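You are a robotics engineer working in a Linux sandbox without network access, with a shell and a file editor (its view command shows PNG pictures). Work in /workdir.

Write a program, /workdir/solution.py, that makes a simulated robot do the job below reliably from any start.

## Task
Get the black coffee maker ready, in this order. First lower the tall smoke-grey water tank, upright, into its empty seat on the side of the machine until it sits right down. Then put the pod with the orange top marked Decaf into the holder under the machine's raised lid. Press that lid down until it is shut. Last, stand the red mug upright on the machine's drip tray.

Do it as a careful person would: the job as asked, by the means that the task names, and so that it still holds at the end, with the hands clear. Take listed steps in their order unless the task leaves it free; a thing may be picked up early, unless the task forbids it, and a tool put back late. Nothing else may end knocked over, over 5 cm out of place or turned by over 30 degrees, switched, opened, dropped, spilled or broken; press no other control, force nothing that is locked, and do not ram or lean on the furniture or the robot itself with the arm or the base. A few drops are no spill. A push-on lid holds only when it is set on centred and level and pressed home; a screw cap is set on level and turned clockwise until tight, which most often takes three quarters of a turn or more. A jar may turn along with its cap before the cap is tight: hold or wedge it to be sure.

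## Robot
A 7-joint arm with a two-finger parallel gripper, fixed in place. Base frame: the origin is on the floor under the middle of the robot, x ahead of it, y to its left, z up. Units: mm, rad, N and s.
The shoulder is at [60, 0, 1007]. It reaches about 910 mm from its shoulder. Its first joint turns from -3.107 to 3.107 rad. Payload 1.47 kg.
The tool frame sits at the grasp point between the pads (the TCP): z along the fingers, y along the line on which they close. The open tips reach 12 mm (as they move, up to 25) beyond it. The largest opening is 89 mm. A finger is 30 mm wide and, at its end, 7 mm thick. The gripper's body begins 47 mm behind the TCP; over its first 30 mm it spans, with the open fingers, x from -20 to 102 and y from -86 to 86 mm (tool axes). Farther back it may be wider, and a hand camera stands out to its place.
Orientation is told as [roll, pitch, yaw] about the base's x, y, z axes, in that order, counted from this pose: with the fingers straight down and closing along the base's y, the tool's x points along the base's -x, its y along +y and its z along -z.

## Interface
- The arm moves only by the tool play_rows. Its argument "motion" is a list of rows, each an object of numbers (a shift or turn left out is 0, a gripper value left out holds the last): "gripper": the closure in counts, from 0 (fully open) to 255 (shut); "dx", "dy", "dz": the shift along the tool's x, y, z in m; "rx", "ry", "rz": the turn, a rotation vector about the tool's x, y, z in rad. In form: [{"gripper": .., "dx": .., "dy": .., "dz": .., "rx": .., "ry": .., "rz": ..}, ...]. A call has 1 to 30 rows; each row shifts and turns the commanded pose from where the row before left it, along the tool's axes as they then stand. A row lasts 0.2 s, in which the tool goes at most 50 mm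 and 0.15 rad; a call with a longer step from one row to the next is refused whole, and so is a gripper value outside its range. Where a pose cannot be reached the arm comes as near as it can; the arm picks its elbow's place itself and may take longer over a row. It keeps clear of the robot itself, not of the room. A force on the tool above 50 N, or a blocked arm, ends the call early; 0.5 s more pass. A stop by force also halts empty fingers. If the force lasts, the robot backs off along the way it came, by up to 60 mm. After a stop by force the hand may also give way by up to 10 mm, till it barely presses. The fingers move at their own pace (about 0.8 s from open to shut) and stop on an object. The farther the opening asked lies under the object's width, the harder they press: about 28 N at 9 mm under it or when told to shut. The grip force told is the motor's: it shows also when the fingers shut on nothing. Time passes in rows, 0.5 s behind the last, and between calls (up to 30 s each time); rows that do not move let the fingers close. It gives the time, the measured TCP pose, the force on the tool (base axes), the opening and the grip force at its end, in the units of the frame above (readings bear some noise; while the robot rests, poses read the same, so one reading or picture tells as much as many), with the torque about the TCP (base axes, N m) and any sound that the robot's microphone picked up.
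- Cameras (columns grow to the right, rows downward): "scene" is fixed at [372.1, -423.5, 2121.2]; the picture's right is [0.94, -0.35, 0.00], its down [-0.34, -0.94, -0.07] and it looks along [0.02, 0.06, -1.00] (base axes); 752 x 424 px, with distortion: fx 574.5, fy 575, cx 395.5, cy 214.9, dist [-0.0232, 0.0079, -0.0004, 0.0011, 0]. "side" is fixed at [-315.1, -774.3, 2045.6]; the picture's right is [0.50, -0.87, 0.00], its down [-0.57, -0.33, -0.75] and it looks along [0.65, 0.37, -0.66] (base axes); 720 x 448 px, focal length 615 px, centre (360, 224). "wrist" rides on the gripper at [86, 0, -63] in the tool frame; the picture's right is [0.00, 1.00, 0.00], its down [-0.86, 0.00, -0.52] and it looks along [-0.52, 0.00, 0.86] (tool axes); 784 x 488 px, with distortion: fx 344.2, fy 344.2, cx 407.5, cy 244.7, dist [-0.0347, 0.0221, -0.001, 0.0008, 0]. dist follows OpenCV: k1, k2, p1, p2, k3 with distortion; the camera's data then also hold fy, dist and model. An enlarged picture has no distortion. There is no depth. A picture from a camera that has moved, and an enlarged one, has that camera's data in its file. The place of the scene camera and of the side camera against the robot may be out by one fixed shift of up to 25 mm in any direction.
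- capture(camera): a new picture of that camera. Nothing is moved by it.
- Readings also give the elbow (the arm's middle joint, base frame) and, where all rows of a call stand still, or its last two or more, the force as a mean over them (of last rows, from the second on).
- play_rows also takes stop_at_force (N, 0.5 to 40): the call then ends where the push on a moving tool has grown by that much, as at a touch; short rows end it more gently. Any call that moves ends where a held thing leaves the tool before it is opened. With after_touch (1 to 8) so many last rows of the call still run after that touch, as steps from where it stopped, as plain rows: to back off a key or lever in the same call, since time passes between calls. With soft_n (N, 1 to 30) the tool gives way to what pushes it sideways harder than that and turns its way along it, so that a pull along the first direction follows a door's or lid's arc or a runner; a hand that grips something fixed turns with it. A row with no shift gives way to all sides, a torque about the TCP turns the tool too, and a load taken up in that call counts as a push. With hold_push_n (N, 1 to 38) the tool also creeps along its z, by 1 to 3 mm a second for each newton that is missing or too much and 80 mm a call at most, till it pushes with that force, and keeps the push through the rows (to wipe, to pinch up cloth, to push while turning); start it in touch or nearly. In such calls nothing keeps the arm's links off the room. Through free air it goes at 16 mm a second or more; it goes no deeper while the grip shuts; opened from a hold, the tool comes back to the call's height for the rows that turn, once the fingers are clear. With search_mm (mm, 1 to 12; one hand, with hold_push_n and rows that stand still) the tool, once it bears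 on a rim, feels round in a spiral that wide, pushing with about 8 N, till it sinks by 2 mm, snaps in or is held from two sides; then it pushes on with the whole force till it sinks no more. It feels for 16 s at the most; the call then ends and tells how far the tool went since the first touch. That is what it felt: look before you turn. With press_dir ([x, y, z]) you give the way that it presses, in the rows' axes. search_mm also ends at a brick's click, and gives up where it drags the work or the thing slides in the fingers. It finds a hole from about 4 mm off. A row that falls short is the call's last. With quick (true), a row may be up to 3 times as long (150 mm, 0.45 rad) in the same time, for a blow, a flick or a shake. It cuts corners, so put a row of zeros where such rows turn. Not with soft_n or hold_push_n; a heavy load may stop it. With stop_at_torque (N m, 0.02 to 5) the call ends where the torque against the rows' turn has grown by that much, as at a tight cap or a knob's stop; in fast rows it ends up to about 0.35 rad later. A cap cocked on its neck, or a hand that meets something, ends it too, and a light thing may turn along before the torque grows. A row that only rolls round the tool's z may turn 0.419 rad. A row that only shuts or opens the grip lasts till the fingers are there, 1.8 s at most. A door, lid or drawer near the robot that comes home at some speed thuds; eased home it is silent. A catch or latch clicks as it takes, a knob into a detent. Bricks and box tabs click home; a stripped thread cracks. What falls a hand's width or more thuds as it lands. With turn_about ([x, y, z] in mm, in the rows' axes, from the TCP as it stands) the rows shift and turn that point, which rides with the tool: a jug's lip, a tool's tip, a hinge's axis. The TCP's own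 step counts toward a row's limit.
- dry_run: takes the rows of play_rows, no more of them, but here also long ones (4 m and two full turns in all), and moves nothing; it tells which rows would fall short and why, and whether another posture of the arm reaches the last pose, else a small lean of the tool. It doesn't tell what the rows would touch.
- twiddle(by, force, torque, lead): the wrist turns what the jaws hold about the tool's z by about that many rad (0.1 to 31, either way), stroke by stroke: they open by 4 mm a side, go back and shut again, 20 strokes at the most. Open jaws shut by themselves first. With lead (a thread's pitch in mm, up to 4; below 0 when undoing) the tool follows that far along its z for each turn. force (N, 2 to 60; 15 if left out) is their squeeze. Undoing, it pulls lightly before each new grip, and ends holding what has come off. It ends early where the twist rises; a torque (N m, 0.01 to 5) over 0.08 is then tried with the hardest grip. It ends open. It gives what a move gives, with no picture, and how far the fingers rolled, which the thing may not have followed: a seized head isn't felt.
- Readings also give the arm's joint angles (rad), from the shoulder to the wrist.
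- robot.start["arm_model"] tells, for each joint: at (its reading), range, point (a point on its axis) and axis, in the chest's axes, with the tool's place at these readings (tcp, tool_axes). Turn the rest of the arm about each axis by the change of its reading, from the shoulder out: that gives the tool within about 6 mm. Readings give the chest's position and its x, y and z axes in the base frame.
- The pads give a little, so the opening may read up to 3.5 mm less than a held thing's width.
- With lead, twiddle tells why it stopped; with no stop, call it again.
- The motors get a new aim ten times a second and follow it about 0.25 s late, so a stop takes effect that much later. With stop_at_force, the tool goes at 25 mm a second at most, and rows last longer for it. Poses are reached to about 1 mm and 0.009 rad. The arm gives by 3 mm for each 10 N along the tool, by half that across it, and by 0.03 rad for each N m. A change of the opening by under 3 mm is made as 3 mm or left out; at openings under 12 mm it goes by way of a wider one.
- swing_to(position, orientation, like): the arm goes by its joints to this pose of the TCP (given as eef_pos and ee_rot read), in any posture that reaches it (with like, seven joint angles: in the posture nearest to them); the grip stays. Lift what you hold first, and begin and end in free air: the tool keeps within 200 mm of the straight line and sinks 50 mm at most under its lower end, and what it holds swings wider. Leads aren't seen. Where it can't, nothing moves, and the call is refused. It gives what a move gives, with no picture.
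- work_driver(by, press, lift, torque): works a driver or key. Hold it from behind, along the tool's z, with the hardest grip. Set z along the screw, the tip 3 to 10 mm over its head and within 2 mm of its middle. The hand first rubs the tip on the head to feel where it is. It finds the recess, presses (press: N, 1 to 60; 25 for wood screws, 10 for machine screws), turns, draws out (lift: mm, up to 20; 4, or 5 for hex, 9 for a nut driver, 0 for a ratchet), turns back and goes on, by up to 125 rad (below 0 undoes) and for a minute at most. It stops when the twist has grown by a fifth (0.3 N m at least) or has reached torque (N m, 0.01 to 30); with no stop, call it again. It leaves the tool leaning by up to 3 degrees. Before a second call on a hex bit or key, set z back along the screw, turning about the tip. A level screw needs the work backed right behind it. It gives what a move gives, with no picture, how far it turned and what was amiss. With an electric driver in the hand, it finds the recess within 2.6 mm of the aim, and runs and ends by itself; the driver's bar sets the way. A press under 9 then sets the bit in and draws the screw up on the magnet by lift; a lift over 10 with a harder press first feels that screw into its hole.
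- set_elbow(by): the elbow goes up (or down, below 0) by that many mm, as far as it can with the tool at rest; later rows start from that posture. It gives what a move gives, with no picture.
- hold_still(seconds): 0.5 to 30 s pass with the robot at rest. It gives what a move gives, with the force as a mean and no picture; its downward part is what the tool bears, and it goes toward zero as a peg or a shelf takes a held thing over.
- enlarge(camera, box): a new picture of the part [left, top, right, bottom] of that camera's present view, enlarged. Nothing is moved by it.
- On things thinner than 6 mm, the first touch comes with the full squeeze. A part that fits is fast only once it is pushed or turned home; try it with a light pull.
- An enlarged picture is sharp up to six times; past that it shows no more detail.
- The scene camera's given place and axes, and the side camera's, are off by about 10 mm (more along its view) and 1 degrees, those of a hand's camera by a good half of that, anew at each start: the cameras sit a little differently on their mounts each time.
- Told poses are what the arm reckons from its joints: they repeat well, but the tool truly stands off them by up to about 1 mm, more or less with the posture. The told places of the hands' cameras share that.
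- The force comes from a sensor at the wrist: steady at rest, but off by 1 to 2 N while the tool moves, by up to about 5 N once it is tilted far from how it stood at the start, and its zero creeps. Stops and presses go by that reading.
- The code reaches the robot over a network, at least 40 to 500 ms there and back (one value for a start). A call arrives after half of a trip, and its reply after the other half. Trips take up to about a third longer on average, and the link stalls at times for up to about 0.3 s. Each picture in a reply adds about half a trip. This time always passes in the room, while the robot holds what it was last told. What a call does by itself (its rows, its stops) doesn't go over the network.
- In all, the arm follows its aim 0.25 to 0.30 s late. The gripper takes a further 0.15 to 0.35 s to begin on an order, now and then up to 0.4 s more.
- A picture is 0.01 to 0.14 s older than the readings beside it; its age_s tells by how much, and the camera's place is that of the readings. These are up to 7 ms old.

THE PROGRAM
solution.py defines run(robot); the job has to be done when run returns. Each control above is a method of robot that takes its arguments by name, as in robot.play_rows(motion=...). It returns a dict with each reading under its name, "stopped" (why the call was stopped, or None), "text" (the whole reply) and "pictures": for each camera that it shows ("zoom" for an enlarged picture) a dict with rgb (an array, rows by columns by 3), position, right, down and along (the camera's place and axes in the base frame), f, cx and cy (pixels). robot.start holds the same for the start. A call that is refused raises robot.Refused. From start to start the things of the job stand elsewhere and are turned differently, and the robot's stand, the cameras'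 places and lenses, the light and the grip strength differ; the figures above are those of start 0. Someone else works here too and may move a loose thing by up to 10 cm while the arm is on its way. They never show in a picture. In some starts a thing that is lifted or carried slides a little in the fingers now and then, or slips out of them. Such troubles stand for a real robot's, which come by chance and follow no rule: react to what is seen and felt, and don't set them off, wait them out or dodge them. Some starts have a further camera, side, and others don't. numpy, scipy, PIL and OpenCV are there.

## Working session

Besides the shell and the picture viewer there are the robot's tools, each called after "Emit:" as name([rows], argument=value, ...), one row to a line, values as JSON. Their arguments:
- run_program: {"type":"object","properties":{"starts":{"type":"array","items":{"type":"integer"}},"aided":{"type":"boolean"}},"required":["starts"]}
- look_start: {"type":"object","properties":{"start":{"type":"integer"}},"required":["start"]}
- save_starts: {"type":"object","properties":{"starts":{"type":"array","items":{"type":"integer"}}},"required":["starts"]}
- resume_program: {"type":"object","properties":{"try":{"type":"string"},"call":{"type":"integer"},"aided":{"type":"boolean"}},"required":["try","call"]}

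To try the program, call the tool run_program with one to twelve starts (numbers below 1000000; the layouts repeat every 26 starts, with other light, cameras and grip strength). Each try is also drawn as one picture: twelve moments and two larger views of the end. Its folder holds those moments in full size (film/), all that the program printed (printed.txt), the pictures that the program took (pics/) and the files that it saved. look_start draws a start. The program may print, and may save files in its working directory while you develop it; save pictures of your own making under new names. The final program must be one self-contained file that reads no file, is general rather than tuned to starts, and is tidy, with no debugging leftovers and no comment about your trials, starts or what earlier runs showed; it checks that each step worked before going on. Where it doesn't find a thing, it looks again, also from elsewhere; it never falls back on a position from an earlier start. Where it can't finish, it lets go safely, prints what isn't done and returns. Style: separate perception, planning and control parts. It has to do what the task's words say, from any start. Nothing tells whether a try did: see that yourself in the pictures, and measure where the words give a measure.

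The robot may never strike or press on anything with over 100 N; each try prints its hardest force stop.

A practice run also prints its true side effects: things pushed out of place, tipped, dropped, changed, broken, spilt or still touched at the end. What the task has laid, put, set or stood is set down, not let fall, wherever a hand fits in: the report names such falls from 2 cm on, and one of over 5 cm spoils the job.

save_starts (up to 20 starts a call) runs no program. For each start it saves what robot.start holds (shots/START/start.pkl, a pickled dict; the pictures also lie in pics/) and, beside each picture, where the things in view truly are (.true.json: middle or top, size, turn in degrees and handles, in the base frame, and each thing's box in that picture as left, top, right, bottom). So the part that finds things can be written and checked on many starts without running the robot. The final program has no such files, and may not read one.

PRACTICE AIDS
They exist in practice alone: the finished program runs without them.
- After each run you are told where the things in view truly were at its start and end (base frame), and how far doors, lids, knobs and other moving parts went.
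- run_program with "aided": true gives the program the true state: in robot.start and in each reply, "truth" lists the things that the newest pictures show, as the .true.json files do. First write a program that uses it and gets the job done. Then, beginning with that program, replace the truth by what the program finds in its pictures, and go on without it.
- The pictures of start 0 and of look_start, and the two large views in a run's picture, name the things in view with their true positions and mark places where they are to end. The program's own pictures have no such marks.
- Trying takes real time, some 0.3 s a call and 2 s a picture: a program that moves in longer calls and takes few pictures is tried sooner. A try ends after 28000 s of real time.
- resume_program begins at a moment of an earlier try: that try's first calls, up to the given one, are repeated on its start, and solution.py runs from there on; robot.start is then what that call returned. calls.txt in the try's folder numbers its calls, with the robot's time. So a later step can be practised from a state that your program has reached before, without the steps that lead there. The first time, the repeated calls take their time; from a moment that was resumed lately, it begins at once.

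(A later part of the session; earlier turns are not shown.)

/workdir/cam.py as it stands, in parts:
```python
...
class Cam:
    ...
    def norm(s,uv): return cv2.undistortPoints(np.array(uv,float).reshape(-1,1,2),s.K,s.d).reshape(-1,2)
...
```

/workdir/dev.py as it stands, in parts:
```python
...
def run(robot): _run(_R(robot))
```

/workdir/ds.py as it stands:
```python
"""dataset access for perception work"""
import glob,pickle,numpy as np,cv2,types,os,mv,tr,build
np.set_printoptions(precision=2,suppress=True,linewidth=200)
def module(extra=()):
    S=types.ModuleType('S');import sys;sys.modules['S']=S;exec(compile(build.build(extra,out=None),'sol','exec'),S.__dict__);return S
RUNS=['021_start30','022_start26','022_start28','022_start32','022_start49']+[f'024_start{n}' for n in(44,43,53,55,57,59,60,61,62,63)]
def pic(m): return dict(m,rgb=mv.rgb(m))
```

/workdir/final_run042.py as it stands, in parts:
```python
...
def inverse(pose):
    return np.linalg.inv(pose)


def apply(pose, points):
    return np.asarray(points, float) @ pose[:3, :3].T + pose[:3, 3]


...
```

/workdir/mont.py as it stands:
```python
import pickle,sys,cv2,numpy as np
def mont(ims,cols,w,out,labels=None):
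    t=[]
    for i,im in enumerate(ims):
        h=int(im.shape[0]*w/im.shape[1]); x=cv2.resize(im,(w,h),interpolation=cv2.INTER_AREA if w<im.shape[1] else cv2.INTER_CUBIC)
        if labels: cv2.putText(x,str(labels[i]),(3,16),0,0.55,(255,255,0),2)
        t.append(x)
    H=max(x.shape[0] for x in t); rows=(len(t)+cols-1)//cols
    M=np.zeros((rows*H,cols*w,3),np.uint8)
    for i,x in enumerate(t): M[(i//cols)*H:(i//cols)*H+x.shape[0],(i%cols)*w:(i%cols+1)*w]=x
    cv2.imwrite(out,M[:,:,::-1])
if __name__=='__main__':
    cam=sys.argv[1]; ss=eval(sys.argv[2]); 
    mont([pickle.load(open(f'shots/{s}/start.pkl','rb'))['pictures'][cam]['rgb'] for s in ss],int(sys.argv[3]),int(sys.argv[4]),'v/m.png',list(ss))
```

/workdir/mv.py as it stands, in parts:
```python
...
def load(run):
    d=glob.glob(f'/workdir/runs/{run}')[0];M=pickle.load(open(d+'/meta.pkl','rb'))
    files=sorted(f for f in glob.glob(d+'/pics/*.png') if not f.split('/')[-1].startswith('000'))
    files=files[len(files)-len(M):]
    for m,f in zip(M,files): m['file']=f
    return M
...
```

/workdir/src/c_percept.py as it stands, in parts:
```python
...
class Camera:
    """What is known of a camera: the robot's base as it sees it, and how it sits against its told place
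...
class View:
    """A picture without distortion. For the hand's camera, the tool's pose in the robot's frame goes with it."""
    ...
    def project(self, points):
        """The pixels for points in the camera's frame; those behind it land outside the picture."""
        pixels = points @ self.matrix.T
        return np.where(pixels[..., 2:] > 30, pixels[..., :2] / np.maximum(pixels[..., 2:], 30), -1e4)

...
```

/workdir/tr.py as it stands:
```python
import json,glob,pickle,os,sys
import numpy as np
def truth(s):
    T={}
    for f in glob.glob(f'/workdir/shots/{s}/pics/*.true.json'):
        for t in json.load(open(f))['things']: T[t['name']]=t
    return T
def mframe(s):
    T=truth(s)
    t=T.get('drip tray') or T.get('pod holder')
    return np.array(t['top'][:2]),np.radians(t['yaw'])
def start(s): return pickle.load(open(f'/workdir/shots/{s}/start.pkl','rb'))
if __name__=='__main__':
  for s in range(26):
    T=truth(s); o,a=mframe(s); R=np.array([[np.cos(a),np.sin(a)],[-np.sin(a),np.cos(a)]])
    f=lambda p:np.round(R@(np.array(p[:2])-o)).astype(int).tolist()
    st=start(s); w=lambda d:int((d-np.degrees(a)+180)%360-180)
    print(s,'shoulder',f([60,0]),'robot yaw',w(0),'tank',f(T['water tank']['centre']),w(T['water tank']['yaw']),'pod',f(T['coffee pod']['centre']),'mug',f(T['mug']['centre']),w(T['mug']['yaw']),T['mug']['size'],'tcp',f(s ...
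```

Emit:
run_program(starts=[0,3,6,9,17,22], aided=true)

```text
start 0: the program ran to its end; ended at 1140 s after 751 calls; force stops 0; side effects: none; picture: runs/043_start0/film.png
truly, at the start (base frame, mm): water tank middle [490.0, -220.0, 1040.0], turned -90.0 degrees; water tank seat top [722.0, -212.0, 935.0], turned -90.0 degrees; coffee pod middle [460.0, -657.0, 936.0], turned 126.0 degrees; pod holder top [565.0, -330.0, 1130.0], turned -90.0 degrees; pod lid middle [587.0, -330.0, 1240.0], turned to 61.9 degrees (shut 0.0, open 75.0); mug middle [448.0, -528.0, 963.0], turned 135.0 degrees; drip tray top [565.0, -330.0, 935.0], turned -90.0 degrees
truly, at the end (base frame, mm): water tank middle [724.0, -212.0, 1060.0], turned -90.0 degrees; coffee pod middle [476.0, -452.0, 936.0], turned 44.0 degrees; pod holder top [565.0, -330.0, 1130.0], turned -90.0 degrees; pod lid middle [587.0, -330.0, 1240.0], turned to 61.8 degrees (shut 0.0, open 75.0); mug middle [448.0, -528.0, 963.0], turned 135.0 degrees; drip tray top [565.0, -330.0, 935.0], turned -90.0 degrees; pod coffee maker middle [655.0, -291.0, 1062.0], turned -90.0 degrees; coffee pod middle [674.0, -533.0, 940.0], turned 120.0 degrees; large cup button middle [705.0, -365.0, 1212.0], slid to -0.0 (shut 0.0, open 2.0); small cup button middle [705.0, -295.0, 1212.0], slid to -0.0 (shut 0.0, open 2.0); coffee pod middle [674.0, -587.0, 940.0], turned 0.0 degrees; coffee drawer middle [647.0, -408.0, 779.0], slid to 0.0 (shut 0.0, open 444.0); coffee pod box middle [725.0, -537.0, 1035.0], turned 0.0 degrees; coffee pod middle [725.0, -533.0, 940.0], turned 160.0 degrees; coffee pod middle [725.0, -587.0, 940.0], turned 40.0 degrees; coffee maker power button middle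 [765.0, -330.0, 1212.0], slid to -0.0 (shut 0.0, open 2.0)
truly, parts that move: pod lid turns from 0 (shut) to 75 (open) degrees: 61.9 at the start, 61.8 to 61.9 on the way, 61.8 at the end; small cup button slides from 0 (shut) to 2 (open) mm: -0 at the start, -0 to -0 on the way, -0 at the end; coffee maker power button slides from 0 (shut) to 2 (open) mm: -0 at the start, -0 to -0 on the way, -0 at the end; large cup button slides from 0 (shut) to 2 (open) mm: -0 at the start, -0 to -0 on the way, -0 at the end; left dish cabinet door turns from 0 (shut) to 100 (open) degrees: 0 at the start, 0 to 0 on the way, 0 at the end; disc tray slides from 0 (shut) to 135 (open) mm: 0 at the start, 0 to 0 on the way, 0 at the end; radio power button slides from 0 (shut) to 2 (open) mm: -0 at the start, -0 to -0 on the way, -0 at the end; chip clip jaw turns from 0 (shut) to 24 (open) degrees: -0 at the start, -0 to -0 on the way, -0 at the end
c145 update pod None
 located in 3 pics (array([122.8, -88. , 934.5]), 82, -138) true [122. -89. 936.] 180 134
pod:*side c15 h43 d58 [138.8 -73.3 931.3]
  t902.8 pic147 check_place pod None
  t902.8 pic147 update pod None
The pod is not where it was; looking again.
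 located in 2 pics (array([119.8, -93. , 935.1]), 82, 60) true [122. -89. 936.] 180 134
pod:*ends c28 h30 d80 [ 109.  -111.8  931.9]
  t930.8 pic151 check_place pod None
  t930.8 pic151 update pod None
The pod is not where it was; looking again.
  t943.4 pic154 update pod None
 located in 3 pics (array([123.3, -88.6, 934.9]), 82, -137) true [122. -89. 936.] 180 134
pod:*side c19 h43 d58 [139.3 -73.9 931.7]
  t963.5 pic156 check_place pod None
  t963.5 pic156 update pod None
The pod is not where it was; looking again.
  t971.7 pic159 update pod None
 located in 3 pics (array([123.3, -87.7, 934.7]), 82, -136) true [122. -89. 936.] 180 134
pod:*top c22 h45 d53 [138.8 -72.5 931.5]
  t994.2 pic161 check_place pod error [-1.7  5.8 -1.4] tilt 82 true 180
  t996.1 pic162 check_place pod error [-3.7  5.9  0. ] tilt 82 true 180
  t999.4 pic163 check_place pod None
  t999.4 pic163 update pod None
The pod is not where it was; looking again.
  t1015.5 pic166 update pod None
 located in 3 pics (array([123.1, -87.7, 934.7]), 82, -141) true [122. -89. 936.] 180 134
pod:*top c20 h39 d68 [140.  -74.  931.5]
  t1053.3 pic169 check_place pod None
  t1053.3 pic169 update pod error [-7.2 -3.   0.6] tilt 82 true 180
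The pod is not where it was; looking again.
 located in 2 pics (array([121.3, -90.2, 933.7]), 82, -127) true [122. -89. 936.] 180 134
pod:*side c23 h56 d58 [134.3 -72.8 930.5]
  t1075.8 pic173 check_place pod None
  t1075.8 pic173 update pod None
The pod is not where it was; looking again.
 located in 2 pics (array([120.4, -91.5, 932.6]), 82, 53) true [122. -89. 936.] 180 134
 located in 2 pics (array([123.2, -91.8, 933.8]), 82, -122) true [122. -89. 936.] 180 134
pod:*side c19 h57 d33 [134.9 -73.4 930.6]
  t1110.8 pic179 check_place pod None
  t1110.8 pic179 update pod None
The pod is not where it was; looking again.
 located in 2 pics (array([120.3, -88.6, 933.4]), 82, -134) true [122. -89. 936.] 180 134
pod:*side c28 h47 d36 [135.3 -72.9 930.2]
  t1136.7 pic184 check_place pod None
  t1136.7 pic184 update pod None
The pod is not where it was; looking again.
Stopped: the pod didn't get to its place in 30 tries. Not done: the pod is not in the holder; the lid is not shut; the mug is not on the drip tray.

start 3: the program ran to its end; ended at 347 s after 217 calls; force stops 0; side effects: none; picture: runs/043_start3/film.png
truly, at the start (base frame, mm): water tank middle [163.0, 502.0, 1040.0], turned 45.0 degrees; water tank seat top [-7.0, 660.0, 935.0], turned 45.0 degrees; coffee pod middle [457.0, 682.0, 936.0], turned 36.0 degrees; pod holder top [187.0, 633.0, 1130.0], turned 45.0 degrees; pod lid middle [172.0, 648.0, 1240.0], turned to 61.9 degrees (shut 0.0, open 75.0); mug middle [335.0, 728.0, 963.0], turned -176.0 degrees; drip tray top [187.0, 633.0, 935.0], turned 45.0 degrees
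truly, at the end (base frame, mm): water tank middle [-9.0, 661.0, 1060.0], turned 45.0 degrees; coffee pod middle [186.0, 632.0, 1151.0], turned -169.0 degrees; pod holder top [187.0, 633.0, 1130.0], turned 45.0 degrees; pod lid middle [172.0, 648.0, 1239.0], turned to 61.8 degrees (shut 0.0, open 75.0); mug middle [335.0, 728.0, 963.0], turned -176.0 degrees; drip tray top [187.0, 633.0, 935.0], turned 45.0 degrees; small cup button middle [64.0, 707.0, 1212.0], slid to -0.0 (shut 0.0, open 2.0); large cup button middle [113.0, 757.0, 1212.0], slid to -0.0 (shut 0.0, open 2.0); pod coffee maker middle [96.0, 669.0, 1062.0], turned 45.0 degrees; coffee maker power button middle [46.0, 774.0, 1212.0], slid to -0.0 (shut 0.0, open 2.0); radio power button middle [183.0, 955.0, 1257.0], slid to -0.0 (shut 0.0, open 2.0); coffee pod middle [254.0, 853.0, 940.0], turned -105.0 degrees; disc tray middle [65.0, 925.0, 1252.0], slid to 0.0 (shut 0.0, open 135.0)
truly, parts that move: pod lid turns from 0 (shut) to 75 (open) degrees: 61.9 at the start, 61.8 to 61.9 on the way, 61.8 at the end; large cup button slides from 0 (shut) to 2 (open) mm: -0 at the start, -0 to -0 on the way, -0 at the end; small cup button slides from 0 (shut) to 2 (open) mm: -0 at the start, -0 to -0 on the way, -0 at the end; coffee maker power button slides from 0 (shut) to 2 (open) mm: -0 at the start, -0 to -0 on the way, -0 at the end; disc tray slides from 0 (shut) to 135 (open) mm: 0 at the start, 0 to 0 on the way, 0 at the end; radio power button slides from 0 (shut) to 2 (open) mm: -0 at the start, -0 to -0 on the way, -0 at the end; coffee drawer slides from 0 (shut) to 444 (open) mm: 0 at the start, 0 to 0 on the way, 0 at the end; chip clip jaw turns from 0 (shut) to 24 (open) degrees: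 -0 at the start, -0 to -0 on the way, -0 at the end
base error [ 0.6 -1.2] 0.21 t 20.5
tank:wall c9 h90 d40 [-108.4  -76.1  915. ]
pod:top c8 h60 d21 [ 226.7 -154.5  915. ]
DROP from 51 dir -60
The pod slipped out; looking again.
 located in 2 pics (array([  44.3, -147.1,  934.5]), 82, -46) true [  43.8 -145.7  934. ] 82 44
pod:side c14 h147 d86 [  29.1 -131.5  931.2]
DROP from 88 dir 39
The pod slipped out; looking again.
 located in 2 pics (array([ -53.6, -171.8,  934.6]), 82, -134) true [ -54.4 -170.4  934. ] 82 132
pod:side c19 h46 d80 [ -38.6 -156.1  931.4]
DROP from 55 dir 100
The pod slipped out; looking again.
 located in 2 pics (array([-98.5, -78. , 934.5]), 82, 161) true [-99.  -76.4 934. ] 82 48
pod:top c12 h-21 d77 [-78.  -85.2 931.3]
DROP from 71 dir 5
The pod slipped out; looking again.
 located in 2 pics (array([  -8.3, -125. ,  934.2]), 82, -166) true [  -9.2 -123.7  934. ] 82 -82
pod:top c12 h30 d83 [  12.8 -119.7  931. ]
  t323.2 pic50 slid pod [-1.4  0.9 -3.2] 0.9 at [  -1.3 -104.   936.6]
Stopped: practice over. Not done: the lid is not shut; the mug is not on the drip tray.

start 6: the program ran to its end; ended at 236 s after 155 calls; force stops 0; side effects: pod was dropped, not set down; coffee pod was let fall 7 cm into its place; picture: runs/043_start6/film.png
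truly, at the start (base frame, mm): water tank middle [562.0, -63.0, 1040.0], turned -134.0 degrees; water tank seat top [731.0, 148.0, 935.0], turned -45.0 degrees; coffee pod middle [819.0, -191.0, 936.0], turned -102.0 degrees; pod holder top [704.0, -46.0, 1130.0], turned -45.0 degrees; pod lid middle [719.0, -31.0, 1240.0], turned to 61.9 degrees (shut 0.0, open 75.0); mug middle [775.0, -322.0, 963.0], turned 52.0 degrees; drip tray top [704.0, -46.0, 935.0], turned -45.0 degrees
truly, at the end (base frame, mm): water tank middle [732.0, 148.0, 1060.0], turned -45.0 degrees; coffee pod middle [632.0, -99.0, 942.0], turned -61.0 degrees; pod holder top [704.0, -46.0, 1130.0], turned -45.0 degrees; pod lid middle [719.0, -31.0, 1240.0], turned to 61.8 degrees (shut 0.0, open 75.0); mug middle [775.0, -322.0, 963.0], turned 52.0 degrees; drip tray top [704.0, -46.0, 935.0], turned -45.0 degrees; small cup button middle [778.0, 78.0, 1212.0], slid to -0.0 (shut 0.0, open 2.0); pod coffee maker middle [739.0, 46.0, 1062.0], turned -45.0 degrees; large cup button middle [827.0, 28.0, 1212.0], slid to -0.0 (shut 0.0, open 2.0); coffee maker power button middle [845.0, 95.0, 1212.0], slid to -0.0 (shut 0.0, open 2.0)
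truly, parts that move: pod lid turns from 0 (shut) to 75 (open) degrees: 61.9 at the start, 61.8 to 61.9 on the way, 61.8 at the end; large cup button slides from 0 (shut) to 2 (open) mm: -0 at the start, -0 to -0 on the way, -0 at the end; small cup button slides from 0 (shut) to 2 (open) mm: -0 at the start, -0 to -0 on the way, -0 at the end; coffee maker power button slides from 0 (shut) to 2 (open) mm: -0 at the start, -0 to -0 on the way, -0 at the end; disc tray slides from 0 (shut) to 135 (open) mm: 0 at the start, 0 to 0 on the way, 0 at the end; radio power button slides from 0 (shut) to 2 (open) mm: -0 at the start, -0 to -0 on the way, -0 at the end; coffee drawer slides from 0 (shut) to 444 (open) mm: 0 at the start, 0 to 0 on the way, 0 at the end; chip clip jaw turns from 0 (shut) to 24 (open) degrees: -0 at the start, -0 to -0 on the way, -0 at the end
base error [ 1.4 -1.1] 0.06 t 27.8
tank:wall c15 h0 d40 [ -87.9 -111.8  915. ]
  t54.1 pic11 slid tank [ 4.4  2.7 -5. ] 0.1 at [ -82.8 -105.3  925.9]
  t57.1 pic12 slid tank [-2.2  0.1  4. ] 0.2 at [ -90.6 -151.7  935.8]
pod:top c10 h45 d18 [183.6 -21.3 915. ]
  t113.3 pic22 check_place pod None
The pod is not where it was; looking again.
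 located in 2 pics (array([234.4,  12.1, 937. ]), 0, 0) true [234.1  12.  936. ] 0 -55
pod:*top c10 h60 d45 [234.4  12.1 915. ]
pod:top c7 h90 d18 [  19.7 -140.   915. ]
DROP from 90 dir -41
The pod slipped out; looking again.
  t224.3 pic41 update pod error [ 3.3  1.  -5.4] tilt 82 true 48
 located in 2 pics (array([-10.2, -86.9, 936.7]), 82, 92) true [-13.4 -88.4 942. ] 48 -16
  t233.4 pic43 update pod error [ 3.9  3.5 -6.5] tilt 82 true 48
 located in 2 pics (array([ -9.5, -84.4, 935.5]), 82, 91) true [-13.4 -88.4 942. ] 48 -16
Stopped: the pod can't be taken where it is. Not done: the pod is not in the holder; the lid is not shut; the mug is not on the drip tray.

start 9: the program ran to its end; ended at 739 s after 393 calls; force stops 0; side effects: pod was dropped, not set down; coffee pod was let fall 8 cm into its place; picture: runs/043_start9/film.png
truly, at the start (base frame, mm): water tank middle [120.0, 490.0, 1040.0], turned 0.0 degrees; water tank seat top [112.0, 722.0, 935.0], turned 0.0 degrees; coffee pod middle [239.0, 434.0, 936.0], turned -161.0 degrees; pod holder top [230.0, 565.0, 1130.0], turned 0.0 degrees; pod lid middle [230.0, 587.0, 1240.0], turned to 61.9 degrees (shut 0.0, open 75.0); mug middle [458.0, 550.0, 963.0], turned -100.0 degrees; drip tray top [230.0, 565.0, 935.0], turned 0.0 degrees
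truly, at the end (base frame, mm): water tank middle [113.0, 723.0, 1060.0], turned -1.0 degrees; coffee pod middle [153.0, 443.0, 936.0], turned -54.0 degrees; pod holder top [230.0, 565.0, 1130.0], turned 0.0 degrees; pod lid middle [230.0, 587.0, 1239.0], turned to 61.8 degrees (shut 0.0, open 75.0); mug middle [458.0, 550.0, 963.0], turned -100.0 degrees; drip tray top [230.0, 565.0, 935.0], turned 0.0 degrees; chip clip jaw middle [642.0, 641.0, 927.0], turned to -0.0 degrees (shut 0.0, open 24.0); chip clip middle [631.0, 639.0, 920.0], turned 100.0 degrees; coffee pod middle [487.0, 674.0, 940.0], turned 90.0 degrees; coffee pod box middle [437.0, 725.0, 1035.0], turned 90.0 degrees; coffee pod middle [487.0, 725.0, 940.0], turned 130.0 degrees; lens wipes box middle [775.0, 670.0, 951.0], turned 86.0 degrees; coffee pod middle [487.0, 776.0, 940.0], turned 170.0 degrees; utensil drawer middle [748.0, 647.0, 779.0], slid to 0.0 (shut 0.0, open 444.0)
truly, parts that move: pod lid turns from 0 (shut) to 75 (open) degrees: 61.9 at the start, 61.8 to 61.9 on the way, 61.8 at the end; large cup button slides from 0 (shut) to 2 (open) mm: -0 at the start, -0 to -0 on the way, -0 at the end; small cup button slides from 0 (shut) to 2 (open) mm: -0 at the start, -0 to -0 on the way, -0 at the end; coffee maker power button slides from 0 (shut) to 2 (open) mm: -0 at the start, -0 to -0 on the way, -0 at the end; disc tray slides from 0 (shut) to 135 (open) mm: 0 at the start, 0 to 0 on the way, 0 at the end; radio power button slides from 0 (shut) to 2 (open) mm: -0 at the start, -0 to -0 on the way, -0 at the end; disc play button slides from 0 (shut) to 2 (open) mm: -0 at the start, -0 to -0 on the way, -0 at the end; next track button slides from 0 (shut) to 2 (open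) mm: -0 at the start, -0 to -0 on the way, -0 at the end
 pod slipped out; looking again.
 located in 2 pics (array([  45.6, -110.5,  934.7]), 82, 0) true [  45. -110.  934.] 82 112
pod:*ends c15 h82 d44 [  23.9 -110.5  931.4]
  t267.2 pic38 slid pod [-0.  -0.9 -4.9] 1.1 at [ 211.7 -129.8  930.7]
pod:top c12 h148 d80 [ 212.9 -130.5  931.8]
  t 310.5 STOP stopped in row 29: the held thing left the tool; the commanded pose is now the measured one None [   2.4 -112.9  982.9] 42.5 [ 0.2 -0.6  0.1]
DROP from 56 dir 42
The pod slipped out; looking again.
 located in 2 pics (array([   7.2, -105.6,  937. ]), 0, 0) true [   7. -105.  936.] 0 -116
pod:top c9 h105 d21 [   7.2 -105.6  915. ]
DROP from 94 dir -94
The pod slipped out; looking again.
  t400.5 pic54 update pod None
 located in 3 pics (array([ -76.1, -120.1,  935. ]), 82, -79) true [ -77. -122.  936.] 180 -54
pod:top c15 h102 d77 [-80.3 -98.7 931.8]
  t436.1 pic58 check_place pod None
  t436.1 pic58 update pod None
The pod is not where it was; looking again.
 located in 2 pics (array([ -76.5, -122.2,  934.7]), 82, -95) true [ -77. -122.  936.] 180 -54
pod:top c14 h88 d77 [ -74.4 -100.5  931.5]
  t477.3 pic64 check_place pod None
  t477.3 pic64 update pod None
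The pod is not where it was; looking again.
  t499.1 pic67 update pod None
  t504.8 pic68 update pod None
  t511.7 pic69 update pod None
 located in 5 pics (array([ -75.3, -121.8,  934.2]), 82, -111) true [ -77. -122.  936.] 180 -54
pod:top c14 h80 d83 [ -67.5 -101.4  931. ]
  t552.8 pic73 check_place pod None
  t552.8 pic73 update pod error [-1.9 -5.8 -1.6] tilt 82 true 180
The pod is not where it was; looking again.
  t571.6 pic76 update pod None
 located in 3 pics (array([ -75.3, -121.8,  934.4]), 82, -101) true [ -77. -122.  936.] 180 -54
pod:top c16 h78 d83 [ -71.2 -100.4  931.2]
  t612.8 pic80 check_place pod None
  t612.8 pic80 update pod None
The pod is not where it was; looking again.
  t632.1 pic83 update pod None
 located in 3 pics (array([ -75.6, -120.8,  934.3]), 82, -100) true [ -77. -122.  936.] 180 -54
pod:side c19 h80 d86 [-71.8 -99.3 931.1]
  t678.1 pic86 check_place pod None
  t678.1 pic86 update pod None
The pod is not where it was; looking again.
  t708.8 pic89 update pod None
  t715.7 pic90 update pod None
  t722.6 pic91 update pod None
  t729.5 pic92 update pod None
  t738.6 pic93 update pod None
 located in 6 pics None true [ -77. -122.  936.] 180 -54
Stopped: the pod is nowhere to be seen. Not done: the pod is not in the holder; the lid is not shut; the mug is not on the drip tray.

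start 17: the program ran to its end; ended at 698 s after 361 calls; force stops 0; side effects: none; picture: runs/043_start17/film.png
truly, at the start (base frame, mm): water tank middle [440.0, -116.0, 1040.0], turned -143.0 degrees; water tank seat top [590.0, 148.0, 935.0], turned -45.0 degrees; coffee pod middle [767.0, -255.0, 936.0], turned 146.0 degrees; pod holder top [562.0, -46.0, 1130.0], turned -45.0 degrees; pod lid middle [577.0, -31.0, 1240.0], turned to 61.9 degrees (shut 0.0, open 75.0); mug middle [677.0, -362.0, 963.0], turned 119.0 degrees; drip tray top [562.0, -46.0, 935.0], turned -45.0 degrees; small cup button middle [636.0, 78.0, 1212.0], slid to -0.0 (shut 0.0, open 2.0); large cup button middle [686.0, 28.0, 1212.0], slid to -0.0 (shut 0.0, open 2.0); whiskey glass middle [530.0, 398.0, 1260.0], turned -49.0 degrees; pod coffee maker middle [598.0, 46.0, 1062.0], turned -45.0 degrees; coffee maker power button middle [704.0, 95.0, 1212.0], slid to -0.0 (shut 0.0, open 2.0); whiskey glass middle [459.0, 471.0, 1260.0], turned -33.0 degrees
truly, at the end (base frame, mm): water tank middle [589.0, 151.0, 1060.0], turned -45.0 degrees; coffee pod middle [562.0, -49.0, 1151.0], turned 134.0 degrees; pod holder top [562.0, -46.0, 1130.0], turned -45.0 degrees; pod lid middle [577.0, -31.0, 1239.0], turned to 61.8 degrees (shut 0.0, open 75.0); mug middle [677.0, -362.0, 963.0], turned 119.0 degrees; drip tray top [562.0, -46.0, 935.0], turned -45.0 degrees; large cup button middle [686.0, 28.0, 1212.0], slid to -0.0 (shut 0.0, open 2.0); small cup button middle [636.0, 78.0, 1212.0], slid to -0.0 (shut 0.0, open 2.0); pod coffee maker middle [598.0, 46.0, 1062.0], turned -45.0 degrees; coffee maker power button middle [704.0, 95.0, 1212.0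], slid to -0.0 (shut 0.0, open 2.0); coffee pod box middle [821.0, -79.0, 1035.0], turned 45.0 degrees; radio power button middle [885.0, -42.0, 1257.0], slid to -0.0 (shut 0.0, open 2.0); disc tray middle [854.0, 77.0, 1252.0], slid to 0.0 (shut 0.0, open 135.0); coffee pod middle [819.0, -76.0, 940.0], turned -155.0 degrees
truly, parts that move: pod lid turns from 0 (shut) to 75 (open) degrees: 61.9 at the start, 61.8 to 61.9 on the way, 61.8 at the end; small cup button slides from 0 (shut) to 2 (open) mm: -0 at the start, -0 to -0 on the way, -0 at the end; large cup button slides from 0 (shut) to 2 (open) mm: -0 at the start, -0 to -0 on the way, -0 at the end; coffee maker power button slides from 0 (shut) to 2 (open) mm: -0 at the start, -0 to -0 on the way, -0 at the end; disc tray slides from 0 (shut) to 135 (open) mm: 0 at the start, 0 to 0 on the way, 0 at the end; radio power button slides from 0 (shut) to 2 (open) mm: -0 at the start, -0 to -0 on the way, -0 at the end; coffee drawer slides from 0 (shut) to 444 (open) mm: 0 at the start, 0 to 0 on the way, 0 at the end; chip clip jaw turns from 0 (shut) to 24 (open) degrees: -0 at the start, -0 to -0 on the way, -0 at the end
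  swing off [0.67, -0.99, -0.86, 1.77, 0.12, 1.35, -0.79] [0.26, -0.62, -0.88, 1.73, 0.58, 1.5, -1.14] None
  swing off [0.27, -1.02, -0.34, 2.11, -0.1, 1.07, -0.24] [-0.22, -0.91, -0.2, 2.1, 0.36, 1.12, -0.6] None
base error [ 0.5 -1.1] -0.24 t 44.5
tank:wall c12 h-8 d40 [ -37.5 -136.2  915. ]
  swing off [0.57, -1.3, -0.67, 1.99, -0.23, 1.32, -0.35] [-0.22, -0.76, -0.62, 1.96, 0.56, 1.46, -1.01] None
pod:*top c5 h60 d65 [292.8  -4.  915. ]
pod:top c8 h75 d18 [  89.2 -139.6  915. ]
DROP from 55 dir -86
The pod slipped out; looking again.
 located in 2 pics (array([ -13.5, -142.5,  934.8]), 82, -148) true [ -12.7 -141.4  934. ] 82 145
pod:top c12 h40 d83 [   5.  -130.9  931.5]
DROP from 76 dir -62
The pod slipped out; looking again.
 located in 2 pics (array([  60.4, -150.3,  934.5]), 82, -74) true [  60.8 -149.9  934. ] 82 -158
pod:top c12 h107 d83 [  54.3 -129.4  931.3]
DROP from 82 dir 5
The pod slipped out; looking again.
 located in 2 pics (array([  -9.4, -145.6,  933.8]), 82, -105) true [  -9.2 -145.   934. ] 82 143
pod:*side c11 h84 d78 [  -3.6 -124.6  930.6]
  t444.0 pic55 slid pod [ 1.9  1.  -3.5] 0.3 at [  21.5 -139.6  933.9]
pod:top c8 h75 d21 [  20.1 -140.9  915. ]
DROP from 52 dir 92
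The pod slipped out; looking again.
 located in 2 pics (array([ -42.6, -105.5,  933.6]), 82, 148) true [ -43.1 -103.9  934. ] 82 -122
pod:*ends c14 h76 d65 [ -24.2 -117.   930.5]
pod:side c14 h-29 d86 [  36.9 -151.5  930.6]
The arm found no way to where it was to go; looking again.
 located in 2 pics (array([  18.5, -140.3,  934.7]), 82, 151) true [  18.4 -138.6  934. ] 82 -119
pod:side c16 h-28 d86 [  37.5 -150.8  931.5]
Stopped: practice over. Not done: the lid is not shut; the mug is not on the drip tray.

start 22: the program ran to its end; ended at 180 s after 112 calls; force stops 0; side effects: pod on the floor; picture: runs/043_start22/film.png
truly, at the start (base frame, mm): water tank middle [502.0, -21.0, 1040.0], turned -45.0 degrees; water tank seat top [660.0, 148.0, 935.0], turned -45.0 degrees; coffee pod middle [585.0, -184.0, 936.0], turned -28.0 degrees; pod holder top [633.0, -46.0, 1130.0], turned -45.0 degrees; pod lid middle [648.0, -31.0, 1240.0], turned to 61.9 degrees (shut 0.0, open 75.0); mug middle [782.0, -295.0, 963.0], turned -6.0 degrees; drip tray top [633.0, -46.0, 935.0], turned -45.0 degrees; small cup button middle [707.0, 78.0, 1212.0], slid to -0.0 (shut 0.0, open 2.0); large cup button middle [757.0, 28.0, 1212.0], slid to -0.0 (shut 0.0, open 2.0); pod coffee maker middle [669.0, 46.0, 1062.0], turned -45.0 degrees
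truly, at the end (base frame, mm): water tank middle [659.0, 151.0, 1060.0], turned -45.0 degrees; coffee pod middle [233.0, 581.0, 19.0], turned 11.0 degrees; pod holder top [633.0, -46.0, 1130.0], turned -45.0 degrees; pod lid middle [648.0, -31.0, 1240.0], turned to 61.8 degrees (shut 0.0, open 75.0); mug middle [782.0, -295.0, 963.0], turned -6.0 degrees; drip tray top [633.0, -46.0, 935.0], turned -45.0 degrees; chip clip jaw middle [978.0, -283.0, 927.0], turned to -0.0 degrees (shut 0.0, open 24.0); chip clip middle [969.0, -277.0, 920.0], turned 55.0 degrees; coffee pod middle [892.0, -151.0, 940.0], turned 45.0 degrees; coffee pod box middle [892.0, -79.0, 1035.0], turned 45.0 degrees; coffee pod middle [928.0, -115.0, 940.0], turned 85.0 degrees; lens wipes box middle [1092.0, -357.0, 951.0], turned 41.0 degrees; coffee pod middle [964.0, -78.0, 940.0], turned 125.0 degrees; large cup button middle [757.0, 28.0, 1212.0], slid to -0.0 (shut 0.0, open 2.0); pod coffee maker middle [669.0, 46.0, 1062.0], turned -45.0 degrees
truly, parts that move: pod lid turns from 0 (shut) to 75 (open) degrees: 61.9 at the start, 61.8 to 61.9 on the way, 61.8 at the end; small cup button slides from 0 (shut) to 2 (open) mm: -0 at the start, -0 to -0 on the way, -0 at the end; large cup button slides from 0 (shut) to 2 (open) mm: -0 at the start, -0 to -0 on the way, -0 at the end; coffee maker power button slides from 0 (shut) to 2 (open) mm: -0 at the start, -0 to -0 on the way, -0 at the end; disc tray slides from 0 (shut) to 135 (open) mm: 0 at the start, 0 to 0 on the way, 0 at the end; radio power button slides from 0 (shut) to 2 (open) mm: -0 at the start, -0 to -0 on the way, -0 at the end; coffee drawer slides from 0 (shut) to 444 (open) mm: 0 at the start, 0 to 0 on the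 way, 0 at the end; chip clip jaw turns from 0 (shut) to 24 (open) degrees: -0 at the start, -0 to -0 on the way, -0 at the end
base error [1.  0.5] -0.1 t 25.6
tank:wall c8 h90 d40 [-109.9  -75.2  915. ]
pod:top c8 h90 d21 [  63.9 -130.8  915. ]
DROP from 95 dir -82
The pod slipped out; looking again.
  t131.8 pic25 update pod None
  t136.3 pic26 update pod None
  t146.6 pic27 update pod None
  t152.4 pic28 update pod None
  t160.0 pic29 update pod None
  t167.3 pic30 update pod None
  t177.8 pic31 update pod None
 located in 8 pics (array([  12.2, -108.5,  937. ]), 0, 0) true [-726.2  160.5   19. ] 82 56
Stopped: the pod is nowhere to be seen. Not done: the pod is not in the holder; the lid is not shut; the mug is not on the drip tray.
```

```bash
cd /workdir; cat > r18.py <<'EOF'
import ds,mv,cv2,numpy as np
from mont import mont
S=ds.module();ims=[];lab=[]
for run,idx in(('043_start9',(52,53,54,55,56,57,58,60)),('043_start6',(40,41,42,43)),('043_start0',(146,147,161,163))):
    M=mv.load(run)
    for i in idx:
        m=M[i];cam=S.Camera(1,1,1);cam.base=m['base']
        if m['cam']=='wrist': cam.error=m['err']
        v=S.View(ds.pic(m),cam);c=S.apply(m['T']['pod'],(0,0,21.5))
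        x,y=v.project(S.apply(S.inverse(v.pose),c)).astype(int);r=int(70*v.matrix[0,0]/np.linalg.norm(v.eye-c))
        ims.append(cv2.resize(np.uint8(np.clip(v.rgb,0,255))[max(0,y-r):y+r,max(0,x-r):x+r],(200,200)));lab.append(f'{run[-2:]} {i}')
mont(ims,8,190,'v/m.png',lab)
EOF
OMP_NUM_THREADS=1 python3 r18.py; cat q7.py; sed -n 296,428p src/d_plan.py
```

```text
import sys,time,ds,numpy as np,fake
S=ds.module(['fstub.py'])
f=fake.Fake(S,13);w=S.World(dict(tank=S.SEAT),62);pl=S.Planner(f.marm,w)
def why(g,P):
    path=S.interpolate(g.approach(P),step=15);o=[]
    for nm,B in (('f',S.finger_balls(g.opening)),('p',S.palm_balls(g.opening))):
        o.append(min((S.room_round(S.placed(path,B),[s]).min(),s.name+nm) for s in w.solids()))
    r,n=min(o);return f'{r:.0f}{n}'
for y in (-40,0,30):
  for h in (0,45,90,-90,-45,None):
    P=S.stand(0,y,935) if h is None else S.lying(0,y,935,h);out=[]
    for g in S.pod_grasps(False):
        T=P@g.tool;hd=S.heading_of(T[:,2]);d=S.dip_of(T[:,2])
        if abs(hd-90)<(5 if h is None else 55) and 0<d<32 and T[2,0]>.7 and (g.kind=='top')==(h is None): out.append(f'{g.kind[0]}{hd:.0f}/{d:.0f}:{why(g,P)}')
    print(y,h,*out)
                    FULL_OPENING, width, 1 + 1.5 * over_handle + abs(dip - 45) / 30)


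def lid_push(angle, heading, dip, reach):
    """The tool's pose with shut fingers on the lid, their lower edge this far out from the hinge."""
    tip = tip_reach(0)
    heights = np.arange(0, 70, 0.5)
    poses = np.tile(aim(heading, dip) @ shift(PAD_HALF_WIDTH, 0, -tip), (len(heights), 1, 1))
    poses[:, :3, 3] += apply(lid_pose(angle), grid((-10,), (-reach,), heights))
    fingers = grid((-PAD_HALF_WIDTH, -8, 0, PAD_HALF_WIDTH), (-7, 0, 7), np.linspace(tip - 45, tip, 16))
    first_clear = np.argmax(room_round(placed(poses, balls(fingers, 0)), lid_solids(angle)) > 0)
    return poses[first_clear]


class Planner:
    """Chooses grasps, routes and postures that keep the hand, its load and the arm clear."""

    LEAST_ROOM = 3.0
    SEEDS = 14

    def __init__(self, arm, world):
        self.arm, self.world = arm, world
        self.rng = np.random.default_rng(0)

    # Postures

    def postures_for(self, paths, solids, now):
        """For each path the cost of following it and the best posture to begin it in, or None."""
        longest = max(len(path) for path in paths)
        padded = np.array([np.r_[path, np.repeat(path[-1:], longest - len(path), 0)] for path in paths])
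        owner = np.repeat(np.arange(len(paths)), self.SEEDS)
        seeds = np.concatenate([np.r_[[now], self.arm.seeds(path[0], self.SEEDS - 1, self.rng)] for path in paths])
        begin, reached = self.arm.solve(seeds, padded[owner, 0])
        reached[reached] = self.arm.clearance(begin[reached], solids) > 8
        best = [(np.inf, None)] * len(paths)
        if reached.any():
            owner = owner[reached]
            postures, kept = self.arm.follow(begin[reached], padded[owner])
            for index, joints in zip(owner[kept], postures[kept]):
                cost = self.strain(joints[:len(paths[index])], solids) + 0.3 * np.linalg.norm(joints[0] - now)
                cost += 1.5 * (not self.arm.sure(joints[:1])[0])
                if cost < best[index][0]:
                    best[index] = (cost, joints[0])
        return best

    def strain(self, postures, solids):
        """The cost of passing through these postures: for want of room, near joint limits, for fast joints."""
        room = self.arm.clearance(postures, solids).min()
        if room < 8:
            return np.inf
        steps = np.abs(np.diff(postures, axis=0, prepend=postures[:1]))
        return (shortfall(room, 45) + 0.3 * shortfall(self.arm.slack(postures).min(), 0.35)
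                + 6 * steps.max() + 0.1 * steps.sum())

    def strain_along(self, joints, path):
        postures, kept = self.arm.follow(joints[None], path[None])
        return self.strain(postures[0], self.world.solids()) if kept[0] else np.inf

    def glide(self, now, tools, opening):
        """The posture in which the arm ends when its empty hand is led through poses, or None if that isn't clear."""
        postures, kept = self.arm.follow(now[None], interpolate([self.arm.tool(now)[0], *tools])[None])
        rooms = self.room(postures[0], opening)
        wanted = min(25, rooms[0] - 5, max(rooms[-1] - 5, self.LEAST_ROOM))
        return postures[0, -1] if kept[0] and rooms.min() > wanted else None

    def trace(self, postures):
        """The tool's poses while the joints turn evenly from each posture to the next."""
        parts = [np.linspace(a, b, int(np.abs(b - a).max() / 0.02) + 2) for a, b in zip(postures, postures[1:])]
        tools = self.arm.tool(np.concatenate(parts))
        kept = [tools[0]]
        for tool, after in zip(tools, tools[1:]):
            distance, degrees = gap(kept[-1], after)
            if distance > 28 or degrees > 6:
                kept.append(tool)
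        return kept[1:] + [tools[-1]]

    def room(self, joints, opening):
        """The room for the arm and the empty hand in each posture."""
        solids = self.world.solids()
        hand = room_round(placed(self.arm.tool(joints), hand_balls(opening)), solids)
        return np.minimum(hand, self.arm.clearance(joints, solids))

    def way(self, now, goal, opening):
        """Postures through which the empty arm can swing in straight lines, or None."""
        ends = np.array([now, goal])
        at_ends = self.room(ends, opening)

        def clear(a, b):
            joints = np.linspace(a, b, int(np.abs(b - a).max() / 0.04) + 2)
            from_ends = np.abs(joints[:, None] - ends).max(2)
            wanted = np.minimum(35, (np.minimum(at_ends - 2, 10) + 100 * from_ends).min(1))
            return (self.room(joints, opening) > wanted).all()

        def shortened(postures):
            if len(postures) == 1:
                return []
            farthest = next(i for i in range(len(postures) - 1, 0, -1) if i == 1 or clear(postures[0], postures[i]))
            return [postures[farthest]] + shortened(postures[farthest:])

        if clear(now, goal):
            return [goal]
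        ahead, behind = [[now]], [[goal]]
        for spread in (0.05, 0.15, 0.3, 0.3, 0.5, 0.5, 0.7, 0.7, 0.9, 0.9, 1.2, 1.2):
            for via in self.vias(now, goal, spread, opening):
                joined = []
                for tree in (ahead, behind):
                    nearest = min(tree, key=lambda branch: np.linalg.norm(branch[-1] - via))
                    for branch in [tree[0]] + [nearest] * (nearest is not tree[0]):
                        if clear(branch[-1], via):
                            joined.append(branch + [via])
                            tree.append(joined[-1])
                            break
                if len(joined) == 2:
                    return shortened(joined[0] + joined[1][-2::-1])
        return None

    def vias(self, now, goal, spread, opening, count=200):
        """Postures scattered between two others, with the hand drawn back from the counter and up."""
        shares = np.clip(self.rng.uniform(-0.2, 1.2, (count, 1)), 0, 1)
        seeds = now + shares * (goal - now) + self.rng.normal(0, spread, (count, 7))
        tools = self.arm.tool(seeds)
        tools[:, :3, 3] += self.rng.uniform((-80, -250, -40), (80, 0, 250), (count, 3))
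        vias = self.arm.solve(seeds, tools, rounds=8)[0]
        vias = vias[self.arm.sure(vias) & (self.arm.tool(vias)[:, 2, 3] < 1650)]
        vias = vias[self.room(vias, opening) > 55]
        return sorted(vias, key=lambda via: np.linalg.norm(via - now) + np.linalg.norm(via - goal))[:30]

    def hops(self, a, b):
        """Splits a swing into parts in which the tool neither strays far from a straight line nor sinks."""
        joints = np.linspace(a, b, 13)
        tips = self.arm.tool(joints)[:, :3, 3]
        strays = np.linalg.norm(tips - np.linspace(tips[0], tips[-1], len(tips)), axis=1).max()
        sinks = min(tips[0, 2], tips[-1, 2]) - tips[:, 2].min()
```

View /workdir/v/m.png

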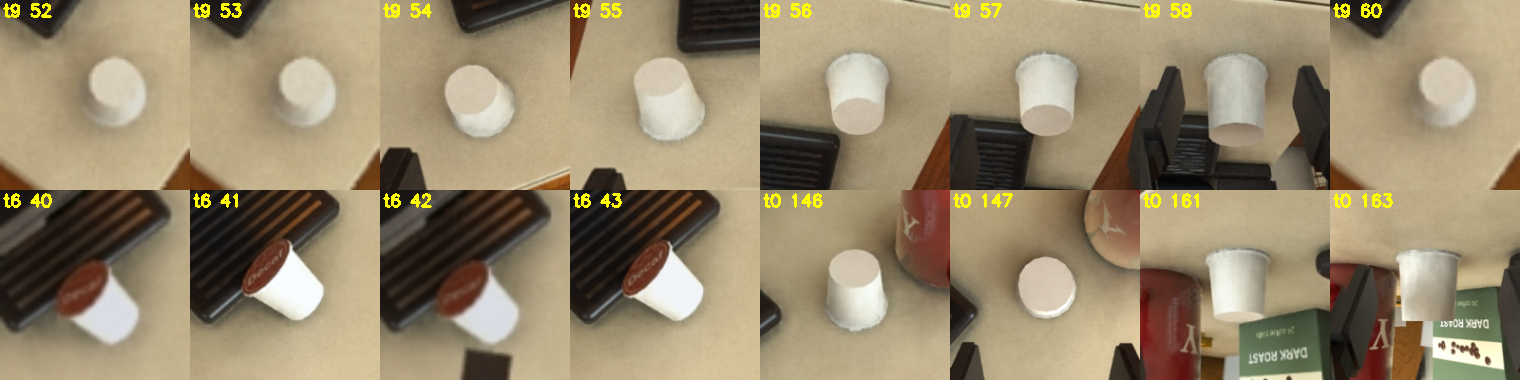

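```bash
cd /workdir && grep -n "lying" src/*.py fake.py fstub.py | cut -c1-170; cat fake.py
```

```text
src/b_shapes.py:109:def lying(x, y, z, heading):
src/b_shapes.py:115:def is_lying(thing, pose):
src/b_shapes.py:129:    if is_lying(thing, pose):
src/b_shapes.py:130:        return lying(*middle[:2], level_under(middle), heading_of(pose[:, 2]))
src/b_shapes.py:136:    return distance < 8 and degrees < (30 if is_lying(thing, pose) else 10) and not thing.is_home(pose)
src/c_percept.py:373:    "lying pod": Looks("white or orange", [("white or orange", 1.0, np.r_[ring(6, 20, 6), ring(14, 20, 12)]),
src/c_percept.py:382:    return LOOKS["lying pod" if is_lying(thing, pose) else thing.name]
src/c_percept.py:545:            if is_lying(thing, guess):
src/c_percept.py:550:        if is_lying(thing, guess) and not expected:
src/c_percept.py:576:            fits += [self.fitted(POD, lying(*spot[:3, 3], heading), [view], False) for view in views
src/c_percept.py:577:                     for spot in self.spots(POD, LOOKS["lying pod"], view, 2) for heading in range(0, 360, 20)]
src/d_plan.py:659:            if is_lying(thing, pose) and abs(wrap(yaw - bearing)) > 70:
src/d_plan.py:660:                yield lying(x, y, COUNTER_Z, yaw), cost + 3
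src/d_plan.py:673:                if (across < 75 or is_lying(thing, goal)) and max(distance, degrees) > 20 and self.arm.reaches(tool):
src/f_job.py:253:            astray = not self.check_hold(plan) and not is_lying(plan.thing, plan.route[0])
"""kinematic stand-in for the robot (no pictures)"""
import numpy as np,pickle,copy
from scipy.spatial.transform import Rotation
import tr
class Fake:
    class Refused(Exception): pass
    def __init__(s,S,n,layout=None):
        s.S=S;st=tr.start(n);s.arm=S.Arm(st,np.eye(4));s.q=np.array(st['joint angles']);s.T=s.arm.tool(s.q)[0];s.t=0;s.w=89.;s.calls=0
        T=tr.truth(n);o,a=tr.mframe(n);s.M=S.stand(*o,0,np.degrees(a));P=lambda k:S.stand(*T[k]['centre'][:2],915,T[k]['yaw'])
        s.P=dict(tank=P('water tank'),pod=P('coffee pod'),mug=P('mug')@S.shift(-18))
        for k,v in (layout or {}).items(): s.P[k]=s.M@v
        s.lid=61.9;s.held=None;s.f=np.zeros(3);s.heard=None;s.press=0;s.worst=(99,'');s.marm=S.Arm(st,S.inverse(s.M));s.hook=None
        s.start=dict(st,**s.reply())
    def truth(s):
        S=s.S;out=[dict(name='drip tray',top=s.M[:3,3].tolist(),yaw=S.yaw_of(s.M)),dict(name='pod lid',now=s.lid)]
        for k,n,h in(('tank','water tank',125),('pod','coffee pod',21.5),('mug','mug',48)):
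            P=s.P[k];out.append(dict(name=n,centre=S.apply(P,(18*(k=='mug'),0,h)).tolist(),yaw=S.yaw_of(P),tilt=round(S.tilt_of(P))))
        return out
    def reply(s,stopped=None):
        s.calls+=1;T=s.arm.tool(s.q)[0];s.t+=.7
        r={'t':round(s.t,1),'eef_pos':T[:3,3].tolist(),'ee_rot':Rotation.from_matrix(T[:3,:3]@s.S.FINGERS_DOWN).as_euler('xyz').tolist(),'force':(s.f+(0,0,-dict(tank=8.6,pod=.2,mug=3.2)[s.held[0]] if s.held else 0)).tolist(),'wrist_torque':[0,0,0],'gripper_width':s.w,'grasp_force':0,'joint angles':s.q.tolist(),'stopped':stopped,'text':'','truth':s.truth()}
        if s.heard: r['heard']=s.heard;s.heard=None
        return r
    def check(s,q):
        S=s.S;m=S.inverse(s.M);w=S.World({k:m@v for k,v in s.P.items() if not(s.held and s.held[0]==k)},s.lid);sol=w.solids();sol=S.without(sol,'tank') if 18<s.w<26 or s.w<4 else sol
        T=s.marm.tool(q);a=s.marm.clearance(q,sol).min();h=S.room_round(S.placed(T,S.palm_balls(s.w)),sol).min()
        if min(a,h)<s.worst[0]:
            who=min(sol,key=lambda x:min(S.room_round(S.placed(T,S.palm_balls(s.w)),[x]).min(),s.marm.clearance(q,[x]).min())).name
            s.worst=(round(float(min(a,h)),1),f'{"arm" if a<h else "palm"} t{s.t:.0f} {who} lid{s.lid:.0f} w{s.w:.0f} {T[-1,:3,3].round()}')
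    def play_rows(s,motion,stop_at_force=None,**kw):
        S=s.S;assert 1<=len(motion)<=30;Q=[];stopped=None
        for r in motion:
            v=np.array([r.get(k,0) for k in('rx','ry','rz','dx','dy','dz')]);assert np.linalg.norm(v[3:])<=.0501 and np.linalg.norm(v[:3])<=.1501,v
            v[3:]*=1000;T=s.T@S.twist(v);s.t+=.2
            if s.held:
                P=T@s.held[1];p=(S.inverse(s.M)@P)[:3,3]
                floor=1130 if max(abs(p[0]),abs(p[1]))<12 and p[2]>1100 else 935 if (abs(p[0])<73 and abs(p[1])<62) or (p[0]<-80 and p[1]>70) else 915
                if p[2]<floor-.01 and stop_at_force: T=S.shift(z=floor-p[2])@T;stopped='stopped in row 1: the force on the tool changed by as much as was asked'
                s.P[s.held[0]]=T@s.held[1]
            elif s.w<2:
                m=S.inverse(s.M);pts=S.placed((m@T)[None],S.finger_balls(0))
                while s.lid>2.5 and S.room_round(pts,S.lid_solids(s.lid))[0]<0: s.lid=max(2.5,s.lid-1)
                d=S.room_round(pts,S.lid_solids(s.lid))[0];s.f=np.array([0,0,max(0,-d)*6])
                if d<-4 and s.lid>0: s.lid=0;s.heard='click'
            s.T=T
            for i in range(4): c,e=s.arm.step(s.q[None],T[None]);s.q=np.clip(s.q+c[0],s.arm.limits[:,0]-.12,s.arm.limits[:,1]+.12)
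            Q.append(s.q)
            if e[0]>3: stopped='a row fell short';s.T=s.arm.tool(s.q)[0];print('FAKE short',e)
            if 'gripper' in r:
                w=89*(1-r['gripper']/255)
                if s.held and w>s.w: s.held=None
                if s.held is None:
                    if w<s.w:
                        for k,th in(('tank',S.TANK),('pod',S.POD),('mug',S.MUG)):
                            if S.room_round(S.placed(T[None],np.array([[0,0,10.,0]])),th.at(s.P[k]))[0]<6:
                                ww=3 if k=='tank' else 46 if k=='pod' else 82 if s.w>80 else 11
                                if w<ww: w=ww;s.held=(k,S.inverse(T)@s.P[k])
                    s.w=w
            if stopped: break
        s.check(np.array(Q))
        if s.hook: s.hook(s)
        return s.reply(stopped)
    def swing_to(s,position,orientation,like):
        s.check(np.linspace(s.q,like,20));s.q=np.array(like);s.T=s.arm.tool(s.q)[0];s.t+=1.5;s.swings=getattr(s,"swings",0)+1
        if s.hook: s.hook(s)
        return s.reply()
    def hold_still(s,seconds): return s.reply()
    def capture(s,camera): return dict(s.reply(),pictures={camera:dict(rgb=0)})
    def enlarge(s,camera,box): return dict(s.reply(),pictures={'zoom':dict(rgb=0)})
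if __name__=='__main__':
    import sys,os,ds;S=ds.module(['fstub.py']);os.makedirs('/tmp/f',exist_ok=True);os.chdir('/tmp/f')
    for n in eval(sys.argv[1]): f=Fake(S,n);S.run(f);print(n,f.worst,f.calls,round(f.t),"swings",getattr(f,"swings",0))
```

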